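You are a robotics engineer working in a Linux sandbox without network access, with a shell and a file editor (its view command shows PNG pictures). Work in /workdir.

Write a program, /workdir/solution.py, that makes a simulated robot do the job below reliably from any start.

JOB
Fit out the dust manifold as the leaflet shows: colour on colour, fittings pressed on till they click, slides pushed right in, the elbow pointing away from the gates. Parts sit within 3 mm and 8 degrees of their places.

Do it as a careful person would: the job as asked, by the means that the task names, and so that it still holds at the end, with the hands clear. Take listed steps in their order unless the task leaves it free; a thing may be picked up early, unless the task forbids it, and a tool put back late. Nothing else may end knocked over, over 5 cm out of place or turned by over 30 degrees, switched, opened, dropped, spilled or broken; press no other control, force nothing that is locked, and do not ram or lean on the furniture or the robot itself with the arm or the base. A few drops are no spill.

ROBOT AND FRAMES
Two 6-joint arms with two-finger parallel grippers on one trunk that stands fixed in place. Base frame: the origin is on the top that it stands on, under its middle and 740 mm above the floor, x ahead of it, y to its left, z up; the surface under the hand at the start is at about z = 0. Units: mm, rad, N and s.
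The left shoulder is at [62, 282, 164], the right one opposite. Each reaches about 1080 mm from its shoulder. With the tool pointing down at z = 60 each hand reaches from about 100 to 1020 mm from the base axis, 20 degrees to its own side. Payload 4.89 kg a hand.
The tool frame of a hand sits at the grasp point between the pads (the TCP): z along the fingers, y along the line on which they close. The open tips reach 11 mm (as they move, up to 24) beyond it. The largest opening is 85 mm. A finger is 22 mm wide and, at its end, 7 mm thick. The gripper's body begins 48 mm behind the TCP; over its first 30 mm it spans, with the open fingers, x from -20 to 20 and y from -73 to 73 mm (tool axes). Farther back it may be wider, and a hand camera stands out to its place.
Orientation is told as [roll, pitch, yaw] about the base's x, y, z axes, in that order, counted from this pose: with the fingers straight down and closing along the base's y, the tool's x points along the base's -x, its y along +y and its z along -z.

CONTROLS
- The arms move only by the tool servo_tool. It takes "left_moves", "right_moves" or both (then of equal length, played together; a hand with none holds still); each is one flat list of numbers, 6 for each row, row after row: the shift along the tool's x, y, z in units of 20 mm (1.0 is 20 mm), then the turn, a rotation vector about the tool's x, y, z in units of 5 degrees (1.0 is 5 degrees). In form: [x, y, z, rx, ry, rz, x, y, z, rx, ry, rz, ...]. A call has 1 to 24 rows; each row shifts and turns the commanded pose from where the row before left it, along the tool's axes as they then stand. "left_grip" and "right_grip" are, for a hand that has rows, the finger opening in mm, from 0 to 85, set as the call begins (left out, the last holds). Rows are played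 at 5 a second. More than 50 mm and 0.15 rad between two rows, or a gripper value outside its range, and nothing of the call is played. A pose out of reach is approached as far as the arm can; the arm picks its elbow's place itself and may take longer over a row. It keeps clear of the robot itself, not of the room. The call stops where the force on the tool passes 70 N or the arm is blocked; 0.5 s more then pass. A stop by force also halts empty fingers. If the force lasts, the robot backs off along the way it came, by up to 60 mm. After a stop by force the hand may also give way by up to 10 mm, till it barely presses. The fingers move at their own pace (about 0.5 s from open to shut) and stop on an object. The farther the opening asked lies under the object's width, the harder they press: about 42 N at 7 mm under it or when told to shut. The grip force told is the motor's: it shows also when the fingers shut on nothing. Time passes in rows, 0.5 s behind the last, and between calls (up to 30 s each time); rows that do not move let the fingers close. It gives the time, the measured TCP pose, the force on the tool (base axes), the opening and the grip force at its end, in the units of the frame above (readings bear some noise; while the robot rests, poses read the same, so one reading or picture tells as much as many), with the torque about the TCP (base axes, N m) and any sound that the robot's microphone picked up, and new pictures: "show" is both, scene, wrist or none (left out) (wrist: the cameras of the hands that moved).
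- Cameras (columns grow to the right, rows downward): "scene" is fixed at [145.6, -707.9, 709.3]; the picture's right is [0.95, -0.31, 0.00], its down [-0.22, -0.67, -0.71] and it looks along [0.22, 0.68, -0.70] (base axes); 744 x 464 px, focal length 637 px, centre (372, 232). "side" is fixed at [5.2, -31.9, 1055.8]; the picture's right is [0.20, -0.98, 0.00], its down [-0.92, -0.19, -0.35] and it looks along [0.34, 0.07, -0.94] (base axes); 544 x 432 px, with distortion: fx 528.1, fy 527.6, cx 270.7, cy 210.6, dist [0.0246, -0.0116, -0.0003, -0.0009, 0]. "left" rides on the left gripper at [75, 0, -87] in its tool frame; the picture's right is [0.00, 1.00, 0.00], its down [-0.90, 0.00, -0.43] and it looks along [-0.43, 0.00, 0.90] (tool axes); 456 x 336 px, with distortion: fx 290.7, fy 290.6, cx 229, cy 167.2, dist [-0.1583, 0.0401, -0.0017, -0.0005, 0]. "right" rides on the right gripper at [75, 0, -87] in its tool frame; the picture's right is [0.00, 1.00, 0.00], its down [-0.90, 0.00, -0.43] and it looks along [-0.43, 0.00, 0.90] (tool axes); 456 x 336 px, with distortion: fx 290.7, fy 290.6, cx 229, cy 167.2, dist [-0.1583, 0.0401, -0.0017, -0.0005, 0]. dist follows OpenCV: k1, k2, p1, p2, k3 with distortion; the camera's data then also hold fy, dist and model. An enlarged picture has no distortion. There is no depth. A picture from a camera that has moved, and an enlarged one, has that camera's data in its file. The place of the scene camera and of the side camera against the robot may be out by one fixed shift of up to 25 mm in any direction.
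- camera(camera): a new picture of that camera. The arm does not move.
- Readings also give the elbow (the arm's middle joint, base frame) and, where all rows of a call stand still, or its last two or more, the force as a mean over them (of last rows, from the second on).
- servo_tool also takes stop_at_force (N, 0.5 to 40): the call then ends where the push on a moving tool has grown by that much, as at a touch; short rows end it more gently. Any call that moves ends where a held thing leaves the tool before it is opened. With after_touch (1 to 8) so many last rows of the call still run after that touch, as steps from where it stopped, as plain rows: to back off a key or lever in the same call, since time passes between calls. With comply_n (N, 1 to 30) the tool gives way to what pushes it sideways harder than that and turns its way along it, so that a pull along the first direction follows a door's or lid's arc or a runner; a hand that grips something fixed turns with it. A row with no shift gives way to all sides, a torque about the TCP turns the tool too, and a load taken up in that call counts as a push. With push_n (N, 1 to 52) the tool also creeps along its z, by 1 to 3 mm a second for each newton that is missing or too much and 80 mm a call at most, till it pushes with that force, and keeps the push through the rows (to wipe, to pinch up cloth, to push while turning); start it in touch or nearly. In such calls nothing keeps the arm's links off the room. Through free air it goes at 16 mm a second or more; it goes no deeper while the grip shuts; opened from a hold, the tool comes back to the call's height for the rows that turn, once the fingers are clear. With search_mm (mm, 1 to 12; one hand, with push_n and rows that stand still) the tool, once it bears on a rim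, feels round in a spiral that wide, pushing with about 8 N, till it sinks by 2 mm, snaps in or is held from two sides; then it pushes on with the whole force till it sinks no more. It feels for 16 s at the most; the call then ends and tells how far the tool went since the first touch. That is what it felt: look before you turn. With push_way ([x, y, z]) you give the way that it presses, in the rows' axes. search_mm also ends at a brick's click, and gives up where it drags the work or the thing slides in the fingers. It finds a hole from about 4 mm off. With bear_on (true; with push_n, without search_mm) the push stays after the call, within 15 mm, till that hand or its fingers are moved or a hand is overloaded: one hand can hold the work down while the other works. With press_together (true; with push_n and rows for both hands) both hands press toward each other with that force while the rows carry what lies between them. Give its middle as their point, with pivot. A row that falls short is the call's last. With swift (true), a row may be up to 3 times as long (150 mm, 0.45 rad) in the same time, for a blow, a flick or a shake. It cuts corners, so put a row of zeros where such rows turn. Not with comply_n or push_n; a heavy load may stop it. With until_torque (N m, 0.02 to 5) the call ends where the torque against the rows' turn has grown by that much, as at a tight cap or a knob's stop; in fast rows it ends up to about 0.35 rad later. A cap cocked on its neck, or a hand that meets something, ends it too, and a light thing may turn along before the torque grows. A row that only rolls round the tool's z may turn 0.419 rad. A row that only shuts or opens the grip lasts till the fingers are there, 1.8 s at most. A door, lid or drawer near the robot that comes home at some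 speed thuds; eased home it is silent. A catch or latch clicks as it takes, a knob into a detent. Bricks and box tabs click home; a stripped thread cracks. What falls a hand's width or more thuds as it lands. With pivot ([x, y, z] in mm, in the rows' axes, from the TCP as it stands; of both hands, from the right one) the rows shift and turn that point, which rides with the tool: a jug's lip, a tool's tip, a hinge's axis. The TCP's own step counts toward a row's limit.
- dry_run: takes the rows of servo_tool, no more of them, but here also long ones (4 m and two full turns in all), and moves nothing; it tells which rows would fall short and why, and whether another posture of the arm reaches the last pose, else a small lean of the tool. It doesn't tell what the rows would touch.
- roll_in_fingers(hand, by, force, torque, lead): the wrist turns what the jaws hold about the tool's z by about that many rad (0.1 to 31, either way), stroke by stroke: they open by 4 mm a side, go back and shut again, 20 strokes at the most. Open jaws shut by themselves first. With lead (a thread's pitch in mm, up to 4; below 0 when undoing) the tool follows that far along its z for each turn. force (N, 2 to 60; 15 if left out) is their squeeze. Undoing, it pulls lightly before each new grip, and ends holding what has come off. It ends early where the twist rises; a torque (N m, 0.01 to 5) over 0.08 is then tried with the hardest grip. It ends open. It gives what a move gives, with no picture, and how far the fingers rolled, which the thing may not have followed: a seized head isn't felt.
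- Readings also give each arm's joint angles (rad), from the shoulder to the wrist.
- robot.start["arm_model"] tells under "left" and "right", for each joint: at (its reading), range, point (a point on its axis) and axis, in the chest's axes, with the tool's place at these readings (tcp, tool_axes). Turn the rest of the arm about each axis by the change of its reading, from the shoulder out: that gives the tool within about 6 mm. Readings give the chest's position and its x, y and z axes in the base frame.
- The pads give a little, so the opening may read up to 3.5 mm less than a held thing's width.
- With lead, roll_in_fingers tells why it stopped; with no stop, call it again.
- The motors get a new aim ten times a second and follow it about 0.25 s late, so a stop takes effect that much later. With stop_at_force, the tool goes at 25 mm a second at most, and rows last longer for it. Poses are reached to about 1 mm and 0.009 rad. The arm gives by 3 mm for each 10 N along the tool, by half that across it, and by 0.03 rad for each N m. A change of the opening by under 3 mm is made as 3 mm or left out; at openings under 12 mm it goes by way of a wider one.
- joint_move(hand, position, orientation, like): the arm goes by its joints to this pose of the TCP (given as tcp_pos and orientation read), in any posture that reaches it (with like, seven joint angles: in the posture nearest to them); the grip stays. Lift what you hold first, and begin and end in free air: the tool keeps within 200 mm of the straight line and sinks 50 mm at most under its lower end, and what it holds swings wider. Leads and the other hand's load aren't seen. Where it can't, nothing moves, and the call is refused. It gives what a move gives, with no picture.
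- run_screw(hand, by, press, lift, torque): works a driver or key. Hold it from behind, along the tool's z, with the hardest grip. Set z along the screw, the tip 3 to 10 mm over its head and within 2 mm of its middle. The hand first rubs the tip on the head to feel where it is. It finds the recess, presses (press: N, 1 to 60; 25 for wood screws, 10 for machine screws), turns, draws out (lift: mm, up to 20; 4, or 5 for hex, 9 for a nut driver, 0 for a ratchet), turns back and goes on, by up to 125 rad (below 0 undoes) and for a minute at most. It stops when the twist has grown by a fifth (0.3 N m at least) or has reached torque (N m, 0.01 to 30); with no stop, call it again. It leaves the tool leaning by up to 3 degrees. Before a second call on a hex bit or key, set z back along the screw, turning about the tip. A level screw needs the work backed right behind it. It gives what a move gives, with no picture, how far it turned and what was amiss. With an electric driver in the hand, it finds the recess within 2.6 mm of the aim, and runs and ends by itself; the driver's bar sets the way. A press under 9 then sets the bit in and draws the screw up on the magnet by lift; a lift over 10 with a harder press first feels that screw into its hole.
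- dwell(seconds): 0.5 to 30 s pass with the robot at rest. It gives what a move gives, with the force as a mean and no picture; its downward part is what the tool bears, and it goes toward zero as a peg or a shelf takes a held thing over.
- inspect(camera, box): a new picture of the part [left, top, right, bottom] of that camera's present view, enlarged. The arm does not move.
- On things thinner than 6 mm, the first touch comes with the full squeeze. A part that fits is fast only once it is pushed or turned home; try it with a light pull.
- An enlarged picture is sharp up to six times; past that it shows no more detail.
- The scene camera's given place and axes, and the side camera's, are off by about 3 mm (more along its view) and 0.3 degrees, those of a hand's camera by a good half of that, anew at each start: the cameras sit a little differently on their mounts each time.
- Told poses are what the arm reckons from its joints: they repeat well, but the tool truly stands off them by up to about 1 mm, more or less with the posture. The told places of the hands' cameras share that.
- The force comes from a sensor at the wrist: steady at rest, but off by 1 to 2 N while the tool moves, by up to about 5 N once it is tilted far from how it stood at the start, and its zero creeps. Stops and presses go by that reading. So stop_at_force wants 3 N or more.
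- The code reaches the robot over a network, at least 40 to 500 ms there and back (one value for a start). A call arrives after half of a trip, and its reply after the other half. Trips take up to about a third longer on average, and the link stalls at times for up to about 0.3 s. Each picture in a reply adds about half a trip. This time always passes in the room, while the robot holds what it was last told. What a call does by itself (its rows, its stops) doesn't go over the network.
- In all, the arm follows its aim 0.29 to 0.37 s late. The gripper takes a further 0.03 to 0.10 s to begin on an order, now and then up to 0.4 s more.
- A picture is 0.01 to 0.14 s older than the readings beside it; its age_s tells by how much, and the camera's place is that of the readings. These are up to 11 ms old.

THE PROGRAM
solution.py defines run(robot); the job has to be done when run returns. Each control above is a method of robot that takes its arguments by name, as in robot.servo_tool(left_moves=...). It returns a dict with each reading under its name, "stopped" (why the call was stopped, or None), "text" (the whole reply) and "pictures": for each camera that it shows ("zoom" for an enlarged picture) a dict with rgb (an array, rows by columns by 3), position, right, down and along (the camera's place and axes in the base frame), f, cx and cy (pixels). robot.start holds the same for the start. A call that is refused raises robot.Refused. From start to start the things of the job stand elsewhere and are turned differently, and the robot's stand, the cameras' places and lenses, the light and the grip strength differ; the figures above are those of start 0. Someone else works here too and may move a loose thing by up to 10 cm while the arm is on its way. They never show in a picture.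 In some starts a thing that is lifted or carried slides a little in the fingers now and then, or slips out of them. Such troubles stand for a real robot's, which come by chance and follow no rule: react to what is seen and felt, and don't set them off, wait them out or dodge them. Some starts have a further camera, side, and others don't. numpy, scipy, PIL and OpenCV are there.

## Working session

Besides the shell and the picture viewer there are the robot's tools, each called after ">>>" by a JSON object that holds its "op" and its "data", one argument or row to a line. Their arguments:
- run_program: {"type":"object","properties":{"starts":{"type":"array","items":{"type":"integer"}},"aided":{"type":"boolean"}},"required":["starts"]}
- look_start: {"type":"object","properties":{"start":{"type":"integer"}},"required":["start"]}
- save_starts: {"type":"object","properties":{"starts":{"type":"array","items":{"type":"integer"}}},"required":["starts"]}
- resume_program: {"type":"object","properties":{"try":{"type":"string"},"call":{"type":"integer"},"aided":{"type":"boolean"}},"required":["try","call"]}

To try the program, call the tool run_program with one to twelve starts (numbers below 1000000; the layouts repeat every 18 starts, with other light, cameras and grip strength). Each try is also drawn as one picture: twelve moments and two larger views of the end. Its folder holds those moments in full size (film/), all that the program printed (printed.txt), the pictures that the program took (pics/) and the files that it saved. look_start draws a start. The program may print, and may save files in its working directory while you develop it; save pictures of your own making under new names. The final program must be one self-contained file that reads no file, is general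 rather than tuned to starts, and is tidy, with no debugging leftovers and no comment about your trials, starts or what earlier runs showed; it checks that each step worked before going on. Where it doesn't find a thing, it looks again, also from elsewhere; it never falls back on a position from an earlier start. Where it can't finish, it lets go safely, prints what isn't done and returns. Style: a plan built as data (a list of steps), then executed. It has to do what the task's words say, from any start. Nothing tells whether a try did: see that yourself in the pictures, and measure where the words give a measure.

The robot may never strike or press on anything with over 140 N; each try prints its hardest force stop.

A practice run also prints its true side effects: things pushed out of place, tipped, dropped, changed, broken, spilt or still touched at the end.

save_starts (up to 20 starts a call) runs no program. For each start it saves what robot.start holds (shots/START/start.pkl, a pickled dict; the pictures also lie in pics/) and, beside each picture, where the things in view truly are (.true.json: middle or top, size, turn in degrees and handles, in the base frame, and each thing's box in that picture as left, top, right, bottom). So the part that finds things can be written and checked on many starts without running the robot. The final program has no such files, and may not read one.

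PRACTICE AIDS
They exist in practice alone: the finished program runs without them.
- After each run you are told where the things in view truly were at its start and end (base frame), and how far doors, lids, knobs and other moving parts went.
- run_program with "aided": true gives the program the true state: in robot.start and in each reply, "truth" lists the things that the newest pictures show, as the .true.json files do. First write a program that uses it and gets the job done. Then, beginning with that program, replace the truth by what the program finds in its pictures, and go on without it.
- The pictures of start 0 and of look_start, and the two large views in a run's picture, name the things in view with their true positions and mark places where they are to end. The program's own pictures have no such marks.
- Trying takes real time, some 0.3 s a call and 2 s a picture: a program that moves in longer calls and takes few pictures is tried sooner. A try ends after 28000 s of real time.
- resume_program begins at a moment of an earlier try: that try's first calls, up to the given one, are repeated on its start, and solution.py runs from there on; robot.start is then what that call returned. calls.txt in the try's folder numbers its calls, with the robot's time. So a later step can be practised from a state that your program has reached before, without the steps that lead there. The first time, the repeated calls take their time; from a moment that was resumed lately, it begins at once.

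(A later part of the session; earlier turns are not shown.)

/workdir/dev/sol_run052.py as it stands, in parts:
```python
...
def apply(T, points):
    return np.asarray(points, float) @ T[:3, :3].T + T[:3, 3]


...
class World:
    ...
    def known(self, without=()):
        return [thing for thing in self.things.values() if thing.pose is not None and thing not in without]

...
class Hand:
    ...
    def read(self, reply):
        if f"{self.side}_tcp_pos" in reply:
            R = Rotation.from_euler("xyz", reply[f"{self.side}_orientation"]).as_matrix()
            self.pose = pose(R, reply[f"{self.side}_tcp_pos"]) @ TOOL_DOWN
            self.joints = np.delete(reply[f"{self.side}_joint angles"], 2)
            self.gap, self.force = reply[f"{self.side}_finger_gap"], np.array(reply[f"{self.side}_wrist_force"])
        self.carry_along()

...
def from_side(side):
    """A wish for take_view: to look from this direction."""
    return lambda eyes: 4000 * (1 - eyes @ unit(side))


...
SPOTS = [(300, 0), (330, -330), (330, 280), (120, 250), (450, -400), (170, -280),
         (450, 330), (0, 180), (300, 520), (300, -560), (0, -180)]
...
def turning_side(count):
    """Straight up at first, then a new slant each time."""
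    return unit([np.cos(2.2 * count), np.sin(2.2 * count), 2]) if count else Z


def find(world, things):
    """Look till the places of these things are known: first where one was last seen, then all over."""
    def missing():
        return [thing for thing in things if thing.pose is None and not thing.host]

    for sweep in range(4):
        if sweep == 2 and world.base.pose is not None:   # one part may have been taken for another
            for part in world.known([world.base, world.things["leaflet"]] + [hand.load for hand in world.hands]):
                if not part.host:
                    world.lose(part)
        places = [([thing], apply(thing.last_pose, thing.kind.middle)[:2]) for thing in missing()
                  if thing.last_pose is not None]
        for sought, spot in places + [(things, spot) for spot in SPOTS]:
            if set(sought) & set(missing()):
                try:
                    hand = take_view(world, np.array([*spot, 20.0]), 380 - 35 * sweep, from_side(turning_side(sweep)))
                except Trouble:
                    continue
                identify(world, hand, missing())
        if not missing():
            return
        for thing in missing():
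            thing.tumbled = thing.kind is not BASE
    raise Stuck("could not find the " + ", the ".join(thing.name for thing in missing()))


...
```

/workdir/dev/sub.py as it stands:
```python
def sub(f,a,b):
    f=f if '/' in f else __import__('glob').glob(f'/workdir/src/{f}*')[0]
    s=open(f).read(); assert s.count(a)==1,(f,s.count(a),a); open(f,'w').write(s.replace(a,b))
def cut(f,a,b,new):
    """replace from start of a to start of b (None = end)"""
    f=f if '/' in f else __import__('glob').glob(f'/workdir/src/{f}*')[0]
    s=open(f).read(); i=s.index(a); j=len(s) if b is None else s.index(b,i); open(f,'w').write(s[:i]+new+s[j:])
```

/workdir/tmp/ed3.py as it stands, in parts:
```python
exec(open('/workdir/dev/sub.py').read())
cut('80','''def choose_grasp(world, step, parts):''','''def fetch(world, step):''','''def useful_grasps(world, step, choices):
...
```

View /workdir/tmp/m265.png

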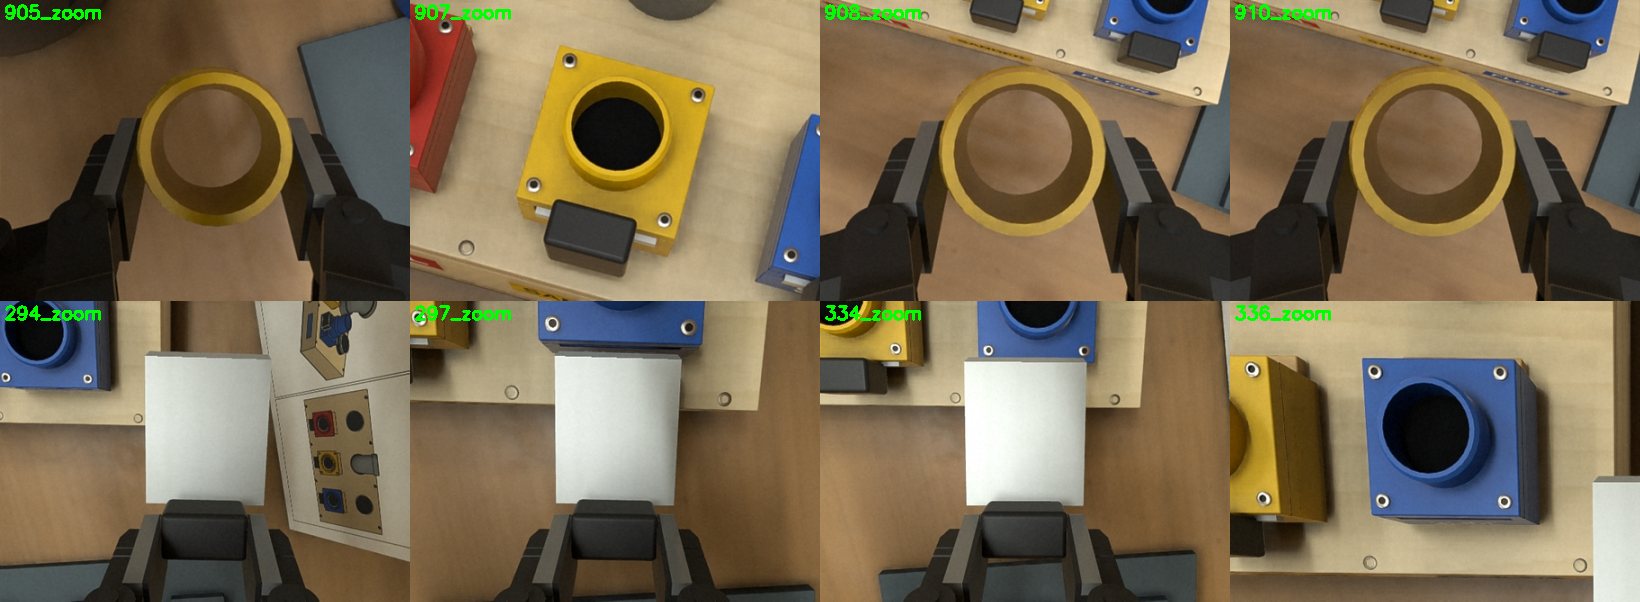

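```bash
cd /workdir; python3 - <<'E'
exec(open('/workdir/dev/sub.py').read())
sub('75','''def find(world, things):
    """Look till the places of these things are known: first where one was last seen, then all over."""
''','''def places_to_look(world, things, side):
    """As (things sought, spot, side to look from): where one was last seen, along the base's walls, all over."""
    lost, base = [thing for thing in things if thing.last_pose is not None], world.base.pose
    places = [([thing], apply(thing.last_pose, thing.kind.middle)[:2], side) for thing in lost]
    if base is not None:
        places += [(lost, apply(base, out * (165, 100, 0))[:2], side + 0.7 * base[:3, :3] @ out)
                   for out in (Y, X, -Y, -X)]
    return places + [(things, spot, side) for spot in SPOTS]


def find(world, things):
    """Look till the places of these things are known."""
''')
sub('75','''        places = [([thing], apply(thing.last_pose, thing.kind.middle)[:2]) for thing in missing()
                  if thing.last_pose is not None]
        for sought, spot in places + [(things, spot) for spot in SPOTS]:
''','''        for sought, spot, side in places_to_look(world, missing(), turning_side(sweep)):
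''')
sub('75','380 - 35 * sweep, from_side(turning_side(sweep)))','380 - 35 * sweep, from_side(side))')
E
awk 'length>120 {print FILENAME": "FNR": "length}' src/*.py; cat dev/res.sh; cat dev/resume.py; cat dev/mk215.py; ls shots | tail -5
```

```text
#!/bin/bash
# res.sh RUN N [STEPS]: build a program that goes on from state N of a logged run (needs shots/START/start.pkl)
cd /workdir; echo "RESUME=('$1',$2,${1##*start}); STEPS=${3:-1}" > tmp/res_args.py; dev/build.sh dev/log.py dev/resume.py tmp/res_args.py

# dev: continue from a logged state. RESUME = {robot time: (run, state number, start)} is appended by dev/res.sh
def _run(robot):
    now = robot.dwell(seconds=0.5)
    name, n, start = RESUME
    robot.start = pickle.load(open(f'/workdir/shots/{start}/start.pkl', 'rb'))
    st = pickle.load(open(f'/workdir/runs/{name}/state_{n}.pkl', 'rb'))
    world = World(robot, all_things()); world.spigot_colours = st['colours']
    for h, f in zip(world.hands, st['forward']): h.read(now); h.camera_forward = f
    for k, t in world.things.items():
        t.pose, h, t.seat, t.front_known = st[k]; t.host = h and world.things[h]
        if t.pose is None: t.tumbled = True
    plan = make_plan(world.spigot_colours)
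    for s in plan:
        s.part = next((t for t in world.things.values() if t.host is world.things[s.host] and s.takes(t) and apart(t.seat, s.seat)[0] < 10), None)
    try:
        for step in [s for s in plan if not s.part][:STEPS]: persist(world, step.name, carry_out, step)
    except Stuck as e: print('STUCK', e)
    persist(world, 'rest', stand_down)
import sys; sys.path.insert(0,'dev')
from vt import *
B=shift(243,-51,0)@turn(Z,177); plan=make_plan(('red','yellow','blue')); st={t.name:(None,None,None,False) for t in all_things()}
st['base']=(B,None,None,False); st['leaflet']=(shift(463,-97,0)@turn(Z,-90),None,None,False)
names=['cap 1','cap 2','elbow','red gate','yellow gate','blue gate','slide 1','slide 3']
for s,n in zip(plan,names): st[n]=(st[s.host][0]@s.seat,s.host,s.seat,True); print(n,apply(st[n][0],s.kind.middle).round())
for n,p in (('red cuff',(355,245,9)),('blue cuff',(357,326,5)),('yellow cuff',(56,166,0))): st[n]=(shift(p),None,None,False)
st['colours']=('red','yellow','blue'); st['forward']=[0,0]
pickle.dump(st,open('runs/038_start215/state_277.pkl','wb'))
61
65
7
8
9
```

>>> {"op": "save_starts", "data": {
  "starts": [265]
}}

```text
shots/265: start.pkl, pics/000_scene.true.json, pics/000_right.true.json, pics/000_left.true.json, pics/000_side.true.json
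```

```bash
cd /workdir; cmp solution.py dev/sol_run052.py && echo same; cat dev/build.sh; wc -l src/*; cat src/75_find.py
```

```text
same
#!/bin/bash
# build.sh            -> final program
# build.sh dev/x.py   -> src pieces + experiment appended (may override run)
cd /workdir; cat src/*.py "$@" > solution.py; python3 -c "import ast;ast.parse(open('solution.py').read())" && wc -l solution.py
    16 src/00_head.py
   216 src/10_geometry.py
   221 src/20_parts.py
   170 src/30_picture.py
   173 src/40_search.py
    91 src/50_arm.py
   198 src/60_world.py
   209 src/70_hand.py
   211 src/75_find.py
   250 src/80_fetch.py
   232 src/85_fit.py
   120 src/90_job.py
  2107 total


# ======================================================================================
# Finding things
# ======================================================================================

# Places to look at, the likelier ones first; together their views cover the table.
SPOTS = [(300, 0), (330, -330), (330, 280), (120, 250), (450, -400), (170, -280),
         (450, 330), (0, 180), (300, 520), (300, -560), (0, -180)]
FLOORS = (6, 70, 100)   # heights at which parts may rest: on the table, on the base, on fitted parts
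SURE = 0.47   # least agreement of a pose with an enlarged picture


def find_leaflet(world):
    """Find the leaflet: the hands must keep off it, and its drawings must not be taken for parts."""
    leaflet = world.things["leaflet"]
    for side in (0, 0.35, -0.35, 0.6, -0.6):
        wanted = unit([-0.6, side, 0.8])
        hand = take_view(world, np.array([540, -20, 90]), 400, lambda eyes: 8000 * (1 - eyes @ wanted), leaflet)
        score, T = search_leaflet(hand.look())
        if score > 0.42 - 0.15 * abs(side):
            leaflet.pose = T
            return
    raise Trouble("could not find the leaflet")


def turning_side(count):
    """Straight up at first, then a new slant each time."""
    return unit([np.cos(2.2 * count), np.sin(2.2 * count), 2]) if count else Z


def places_to_look(world, things, side):
    """As (things sought, spot, side to look from): where one was last seen, along the base's walls, all over."""
    lost, base = [thing for thing in things if thing.last_pose is not None], world.base.pose
    places = [([thing], apply(thing.last_pose, thing.kind.middle)[:2], side) for thing in lost]
    if base is not None:
        places += [(lost, apply(base, out * (165, 100, 0))[:2], side + 0.7 * base[:3, :3] @ out)
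                   for out in (Y, X, -Y, -X)]
    return places + [(things, spot, side) for spot in SPOTS]


def find(world, things):
    """Look till the places of these things are known."""
    def missing():
        return [thing for thing in things if thing.pose is None and not thing.host]

    for sweep in range(4):
        if sweep == 2 and world.base.pose is not None:   # one part may have been taken for another
            for part in world.known([world.base, world.things["leaflet"]] + [hand.load for hand in world.hands]):
                if not part.host:
                    world.lose(part)
        for sought, spot, side in places_to_look(world, missing(), turning_side(sweep)):
            if set(sought) & set(missing()):
                try:
                    hand = take_view(world, np.array([*spot, 20.0]), 380 - 35 * sweep, from_side(side))
                except Trouble:
                    continue
                identify(world, hand, missing())
        if not missing():
            return
        for thing in missing():
            thing.tumbled = thing.kind is not BASE
    raise Stuck("could not find the " + ", the ".join(thing.name for thing in missing()))


def identify(world, hand, wanted):
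    """Search the hand's view for the base and, once that is known, for the wanted parts."""
    wide, base = hand.look(), world.base
    world.overviews.append(wide)
    centre = wide.at_height(wide.size * [0.5, 0.45], 20)[:2]
    if base.pose is None:
        find_base(world, wide, centre)
    checked = []
    for part in wanted:
        if part.pose is not None or base.pose is None:
            continue
        kind, matches = part.kind, []
        rotations = orientations(kind, 181, 30) if part.tumbled else orientations(kind, 25 * (kind is CUFF), 100)
        for floor in FLOORS if part.tumbled and part.last_pose is not None else FLOORS[:1]:
            around, reach = (np.r_[centre, floor], 290) if floor < BASE_TOP else (np.r_[base.middle[:2], floor], 190)
            wide.screen_with(world.known(), floor_under(around + 10 * Z))
            matches += [(agreement(wide, kind.shape, T, 3) - pallor(wide, kind, T), floor, T)
                        for score, T in search(wide, part, rotations, around, reach, 14, kind.far_apart)
                        if score > 0.3 and abs(rest_gap(world, part, T)) < 25]
        for _, floor, T in sorted(matches, key=lambda match: -match[0])[:5]:
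            middle = apply(T, kind.middle)
            if part.pose is None and all(np.linalg.norm(middle - other) > 20 for other in checked):
                checked.append(middle)
                check_part(world, hand.look(None, middle, 62), part.colour, np.r_[middle[:2], floor])


def find_base(world, picture, around):
    """Note the pose of the base that agrees best with the picture, or that none does."""
    base, matches = world.base, [(SURE, None)]
    for _, T in search(picture, base, orientations(BASE, 0, 1), np.r_[around, 0], 290, 6,
                       lambda A, B: BASE.difference(A, B) > 15):
        if base.last_pose is None or apart(T, base.last_pose)[1] < 80:
            world.relocate(base, T)
            picture.screen_with(world.known((base,)))
            T = fit(picture, BASE.shape, T, (10, 7, 5, 3, 2), ON_TABLE)
            matches.append((agreement(picture, BASE.shape, T, 2), T))
    world.relocate(base, max(matches, key=lambda match: match[0])[1])


def read_spigots(world):
    """The colours of the front spigots from left to right. That all three show also bears out the base's pose."""
    base = world.base
    for view in range(5):
        find(world, [base])
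        hand = take_view(world, base.middle + 30 * Z, 330, from_side(turning_side(view)), base)
        picture = hand.look(base)
        find_base(world, picture, base.middle[:2])
        if base.pose is not None:
            tops = apply(refit(picture, base, LEVEL)[1], [(x, FRONT_ROW, BASE_TOP + 12) for x in SPIGOT_X])
            colours = [spigot_colour(hand.look(base, top, 30), top) for top in tops]
            if set(colours) == set(COLOURS):
                return colours
    raise Trouble("cannot make out the colours of the spigots")


def calibrate(world, hand):
    """The base stands on the table, so its seeming height tells how far off the camera's given place is."""
    take_view(world, world.base.middle + 30 * Z, 310, from_side(Z), world.base, [hand])
    picture = hand.look(world.base)
    score, T = refit(picture, world.base, LEVEL)
    if score > SURE:
        hand.camera_forward += np.clip(T[2, 3] / -picture.camera[2, 2], -7, 7)


def check_part(world, picture, colour, around):
    """Tell which part of that colour rests about there, if any, and note its pose."""
    alike = [thing for thing in world.things.values() if thing.colour == colour]
    rivals = {thing.kind: thing for thing in sorted(alike, key=lambda thing: (thing.pose is None, thing.tumbled))}
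    score, T, part = max(((*recognise(world, picture, thing, around), thing) for thing in rivals.values()),
                         key=lambda match: match[0])
    if score > SURE and part.pose is None and not part.host:
        part.pose, part.tumbled = T, part.kind is ELBOW or tilt_of(T) > 26
        if part.kind is GATE:
            read_front(world, part, picture)


def refit(picture, thing, freedom=FREE):
    """The pose of a thing that lies about where it is thought to be, as (agreement, pose)."""
    kind, matches = thing.kind, []
    axes = picture.camera[:3, :3].T if freedom is FREE else (X, Y)
    nudges = [HERE] + [shift(way * 7 * axis) for axis in axes[:2] for way in (-1, 1)]
    if freedom is FREE:
        nudges += [about(thing.middle, turn(axis, way * 14)) for axis in axes for way in (-1, 1)]
    for nudge, reaches in [(HERE, FINE)] + [(nudge, (4, 3) + FINE) for nudge in nudges]:
        T = kind.aligned(fit(picture, kind.shape, nudge @ thing.pose, reaches + (0.5,), freedom), thing.pose)
        matches.append((agreement(picture, kind.shape, T), T))
        if matches[-1][0] > 0.7:
            break
    return max(matches, key=lambda match: match[0] - 0.012 * min(kind.difference(match[1], thing.pose), 10))


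def in_plain_sight(world, gate, T, eyes):
    """From which of these points no other thing hides the letters of a gate in pose T."""
    ends = apply(T, [(-17, -28, 6.5), (17, -28, 6.5)])[:, None, None]
    lines = ends + np.linspace(0.05, 0.4, 15)[:, None, None] * (eyes - ends)
    return world.things_distance(lines, (gate,)).min((0, 1)) > 1


def read_front(world, gate, picture):
    """Turn the gate's frame to its lettered face if that shows. Gives the normals of the blank faces."""
    blank = []
    for T in gate.pose @ GATE.turns:
        ripple = lettering(picture, T)
        if ripple is not None and in_plain_sight(world, gate, T, picture.eye).all():
            if ripple > 0.07:
                gate.pose, gate.front_known = T, True
            elif ripple < 0.035:
                blank.append(-T[:3, 1])
    return blank


def look_again(world, hand, part):
    """Measure a part that lies on the table anew. Gives the picture, or None if the part has gone."""
    picture = hand.look(part, part.middle, part.kind.radius + 16)
    anew = recognise(world, picture, part, np.r_[part.middle[:2], apply(part.pose, part.kind.points)[:, 2].min()])
    near = refit(picture, part)[1]
    _, T = max((merit(world, picture, part, near), near), anew, key=lambda match: match[0])
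    if T is None or evidence(picture, part.kind, T) < SURE:
        world.lose(part)
        return None
    part.front_known &= part.kind.difference(T, part.pose) < 8
    part.pose = part.kind.aligned(T, part.pose)
    return picture


def find_front(world, gate):
    """Look at the gate's sides till the one with the slot is known. Tells whether that worked."""
    blank = []

    def unseen():
        return [T for T in gate.pose @ GATE.turns if all(-T[:3, 1] @ normal < 0.7 for normal in blank)]

    def wish(eyes):
        return -1500 * sum(world.random.uniform(0.8, 1.2) ** attempt * np.clip(-eyes @ T[:3, 1] / 0.1 - 2.7, 0, 1)
                           * in_plain_sight(world, gate, T, gate.middle + 240 * eyes)
                           for T in unseen() or gate.pose @ GATE.turns)

    for attempt in range(6):
        if not gate.front_known:
            picture = look_again(world, take_view(world, gate.middle, 260, wish, gate), gate)
            if not picture:
                raise Trouble(f"the {gate.name} is not where it was")
            blank += read_front(world, gate, picture)
        if not gate.front_known and len(unseen()) == 1:
            gate.pose, gate.front_known = unseen()[0], True
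    return gate.front_known
```

```bash
cd /workdir; cat src/90_job.py; cat dev/resume.py; cat dev/mk215.py; cat dev/res.sh; cat dev/log.py
```

```text
# ======================================================================================
# The job
# ======================================================================================

def all_things():
    things = [Thing("base", BASE, "any"), Thing("leaflet", LEAFLET, "any")]
    things += [Thing(f"{colour} gate", GATE, colour) for colour in COLOURS]
    things += [Thing(f"{colour} cuff", CUFF, colour) for colour in COLOURS]
    things += [Thing("elbow", ELBOW, "grey", tumbled=True)]
    things += [Thing(f"slide {k}", SLIDE, "grey") for k in (1, 2, 3)]
    return things + [Thing(f"cap {k}", CAP, "grey") for k in (1, 2)]


def make_plan(colours):
    """The leaflet's steps, for the colours of the front spigots from left to right."""
    left, middle, right = (shift(x, BACK_ROW, BASE_TOP) for x in SPIGOT_X)
    plan = [Step("left cap", CAP, "grey", "base", left),
            Step("right cap", CAP, "grey", "base", right),
            Step("elbow", ELBOW, "grey", "base", middle)]
    plan += [Step(f"{colour} gate", GATE, colour, "base", shift(x, FRONT_ROW, BASE_TOP))
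             for colour, x in zip(colours, SPIGOT_X)]
    plan += [Step(f"{colour} gate's slide", SLIDE, "grey", f"{colour} gate", shift(0, -29.7, 16.3))
             for colour in colours]
    plan += [Step(f"{colour} cuff", CUFF, colour, f"{colour} gate", shift(0, 0, 27)) for colour in colours]
    return plan


def draw_back(world):
    """Take both hands a little off the wall, down under the shelf's height, and then right back."""
    for hand in world.hands:
        start = hand.pose
        back, down = max(0, start[0, 3] - 400), max(0, start[2, 3] - 288)
        for by in ((min(back, 30), 0, 0), (min(back, 30), 0, down), (back, 0, down)):
            goal = shift(np.negative(by)) @ start
            if apart(hand.pose, goal)[0] > 3:
                hand.follow(hand.line(goal))


def survey(world):
    """Find everything, and check the cameras against the base. Gives the colours of its front spigots."""
    if world.things["leaflet"].pose is None:
        draw_back(world)
        find_leaflet(world)
    colours = read_spigots(world)
    for hand in world.hands:
        calibrate(world, hand)
    find(world, world.things.values())
    return colours


def carry_out(world, step):
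    """Do what is left to do of a step, and make sure that its part is home."""
    leeway = 6.5 if step.done else 5   # degrees; a part that has passed once is judged less strictly
    step.done, host = False, world.things[step.host]
    if step.part and step.part.host is not host:
        step.part = None
    find(world, world.things.values())
    hand = None if step.part else put_in_place(world, step)
    for _ in range(3):
        check_place(world, step, hand, leeway)
        proud = [thing for thing in (host, step.part) if thing.proud]
        if not proud:
            step.done = True
            return
        hand = press_home(world, proud[0])
    raise Trouble(f"the {step.part.name} does not go home")


def stand_down(world):
    """Set down what is still held, and take both arms away from the work."""
    for hand in world.hands:
        if hand.load:
            put_down(world, hand)
    for hand in sorted(world.hands, key=lambda hand: np.abs(hand.joints - hand.rests).max(1).min(), reverse=True):
        hand.travel(hand.rests[0])


def recover(world, start_afresh):
    """After trouble: note what has been dropped, get the hands clear, and maybe set a load down."""
    world.call("dwell", seconds=1.5)
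    for hand in world.hands:
        if hand.has_dropped:
            part, hand.load = hand.load, None
            world.lose(part)
    for hand in sorted(world.hands, key=lambda hand: hand.load is not None):
        if hand.pose[2, 3] < 170 or world.clearance(hand, hand.joints, hand.gap, hand.held).min() < FREE_AIR:
            goal = shift(60 * (Z if hand.load else -hand.pose[:3, 2])) @ hand.pose
            if hand.options([[goal]], hand.gap, hand.held, rests=[hand.other.joints], least=0):
                hand.play(hand.line(goal, 12), stop_at_force=15)
        if hand.load and start_afresh:
            put_down(world, hand)


def persist(world, name, action, *arguments):
    """Do something, trying again when it goes wrong."""
    for tries in range(12):
        try:
            if tries:
                recover(world, start_afresh=tries % 2 == 0)
            return action(world, *arguments)
        except Trouble as trouble:
            print(f"{name}: {trouble}")
    raise Stuck(f"gave up on the {name}")


def run(robot):
    world, plan = World(robot, all_things()), []
    try:
        plan = make_plan(persist(world, "survey", survey))
        for step in plan + plan:   # the second round sees that all is still in place
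            persist(world, step.name, carry_out, step)
    except Stuck as stuck:
        left = [step.name for step in plan if not step.done] if plan else ["all of the job"]
        print(f"Stopped, {stuck}. Not done: {', '.join(left)}.")
    try:
        persist(world, "way to the rest", stand_down)
    except Stuck as stuck:
        print(f"Stopped, {stuck}.")

# dev: continue from a logged state. RESUME = {robot time: (run, state number, start)} is appended by dev/res.sh
def _run(robot):
    now = robot.dwell(seconds=0.5)
    name, n, start = RESUME
    robot.start = pickle.load(open(f'/workdir/shots/{start}/start.pkl', 'rb'))
    st = pickle.load(open(f'/workdir/runs/{name}/state_{n}.pkl', 'rb'))
    world = World(robot, all_things()); world.spigot_colours = st['colours']
    for h, f in zip(world.hands, st['forward']): h.read(now); h.camera_forward = f
    for k, t in world.things.items():
        t.pose, h, t.seat, t.front_known = st[k]; t.host = h and world.things[h]
        if t.pose is None: t.tumbled = True
    plan = make_plan(world.spigot_colours)
    for s in plan:
        s.part = next((t for t in world.things.values() if t.host is world.things[s.host] and s.takes(t) and apart(t.seat, s.seat)[0] < 10), None)
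    try:
        for step in [s for s in plan if not s.part][:STEPS]: persist(world, step.name, carry_out, step)
    except Stuck as e: print('STUCK', e)
    persist(world, 'rest', stand_down)
import sys; sys.path.insert(0,'dev')
from vt import *
B=shift(243,-51,0)@turn(Z,177); plan=make_plan(('red','yellow','blue')); st={t.name:(None,None,None,False) for t in all_things()}
st['base']=(B,None,None,False); st['leaflet']=(shift(463,-97,0)@turn(Z,-90),None,None,False)
names=['cap 1','cap 2','elbow','red gate','yellow gate','blue gate','slide 1','slide 3']
for s,n in zip(plan,names): st[n]=(st[s.host][0]@s.seat,s.host,s.seat,True); print(n,apply(st[n][0],s.kind.middle).round())
for n,p in (('red cuff',(355,245,9)),('blue cuff',(357,326,5)),('yellow cuff',(56,166,0))): st[n]=(shift(p),None,None,False)
st['colours']=('red','yellow','blue'); st['forward']=[0,0]
pickle.dump(st,open('runs/038_start215/state_277.pkl','wb'))
#!/bin/bash
# res.sh RUN N [STEPS]: build a program that goes on from state N of a logged run (needs shots/START/start.pkl)
cd /workdir; echo "RESUME=('$1',$2,${1##*start}); STEPS=${3:-1}" > tmp/res_args.py; dev/build.sh dev/log.py dev/resume.py tmp/res_args.py


# ---------------- dev logging wrapper ----------------
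import sys, traceback, time, re, pickle
_run = run
class Spy:
    def __init__(s, robot):
        s.robot, s.start, s.Refused, s.n, s.pics, s.truth = robot, robot.start, robot.Refused, 0, 0, {}
    def __getattr__(s, name):
        def call(**k):
            s.n += 1
            if s.n > 2200: raise RuntimeError('call budget')
            try: r = getattr(s.robot, name)(**k)
            except s.Refused as e:
                print(f"   #{s.n} {name} REFUSED {e}"); raise
            if 'truth' in r: s.last_truth = r['truth']
            if name in ('camera', 'inspect'):
                s.pics += 1; print(f"   #{s.n} pic{s.pics} {name} {k} {r.get(k['camera']+'_tcp_pos','')}"); return r
            h = 'left' if 'left_moves' in k or k.get('hand') == 'left' else 'right'
            a = {x: (len(v) // 6 if 'moves' in x else np.round(v, 2).tolist()) for x, v in k.items()}
            notes = [l[:230] for l in r['text'].split('\n') if not re.match(r'(t|left_\w+|right_\w+|left_joint angles|right_joint angles|chest \w+):', l) and 'joints allow' not in l and 'mean force' not in l and l.strip()]
            print(f"   #{s.n} t{r['t']} {a} -> {r[h+'_tcp_pos']} {r[h+'_orientation']} F{r[h+'_wrist_force']} gap {r[h+'_finger_gap']} {notes or ''}".replace("'", ""))
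            return r
        return call
np.set_printoptions(suppress=True)
def heading(v): return np.degrees(np.arctan2(v[1], v[0]))
def desc(T): return f"{T[:3,3].round(1)} yaw {heading(T[:3,0]):.1f} tilt {tilt_of(T):.1f}"
def traced(f, show):
    def g(*a, **k):
        t = time.process_time(); r = f(*a, **k); m = show(r, *a, **k)
        if m: print(f" > {f.__name__}: {m} ({time.process_time()-t:.1f}s)")
        return r
    return g
refit = traced(refit, lambda r, p, t, *a, **k: f"{t.name} {r[0]:.2f} {desc(r[1])} moved {(r[1]-t.pose)[:3,3].round(1)} {apart(r[1],t.pose)[1]:.1f}deg")
recognise = traced(recognise, lambda r, w, p, t, *a: f"{t.name} {r[0]:.2f} {desc(r[1]) if r[1] is not None else ''}")
choose_grasp = traced(choose_grasp, lambda r, *a: f"{r[1].name} {r[0].hand.side} pitch {r[2].pitch:.0f} w {r[2].width} cost {r[0].cost:.0f} {desc(r[2].pose)}")
plan_meeting = traced(plan_meeting, lambda r, *a: f"{desc(r[0])} pitch {r[1].pitch:.0f}" if r else 'none')
calibrate = traced(calibrate, lambda r, w, h: f"{h.side} {h.camera_forward:.1f}")
check_place = traced(check_place, lambda r, w, s, h, l: f"{s.part.name} proud {s.part.proud} {(s.part.seat-s.seat)[:3,3].round(1)}")
press_home = traced(press_home, lambda r, w, p: p.name)
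SEEN_COLOURS = []
_mp = make_plan
def make_plan(colours):
    SEEN_COLOURS[:] = colours; return _mp(colours)
def _shares(r, p, top):
    a = np.radians(np.arange(0, 360, 10)); rim = top + 16.4 * np.stack([np.cos(a), np.sin(a), np.zeros_like(a)], 1)
    return f"{r} {[round(float(colour_share(p, rim, c)), 2) for c in COLOURS]}"
spigot_colour = traced(spigot_colour, _shares)
find_base = traced(find_base, lambda r, w, *a: desc(w.base.pose) if w.base.pose is not None else 'none')
_co = carry_out
def carry_out(world, step, *a):
    print("== STEP", step.name); sys.stdout.flush()
    pickle.dump({n: (t.pose, t.host and t.host.name, t.seat, t.front_known) for n, t in world.things.items()} | {'colours': SEEN_COLOURS, 'forward': [h.camera_forward for h in world.hands]}, open(f'state_{world.robot.n}.pkl', 'wb'))
    return _co(world, step, *a)
def run(robot):
    out = sys.stdout; sys.stdout = open('log.txt', 'w', buffering=1)
    try: _run(Spy(robot))
    except Exception: traceback.print_exc(file=sys.stdout)
    sys.stdout.flush()
    lines = [l for l in open('log.txt') if not l.startswith((' ', '=='))]
    print(''.join(l[:90].rstrip() + '\n' for l in lines)[-400:], file=out)
```

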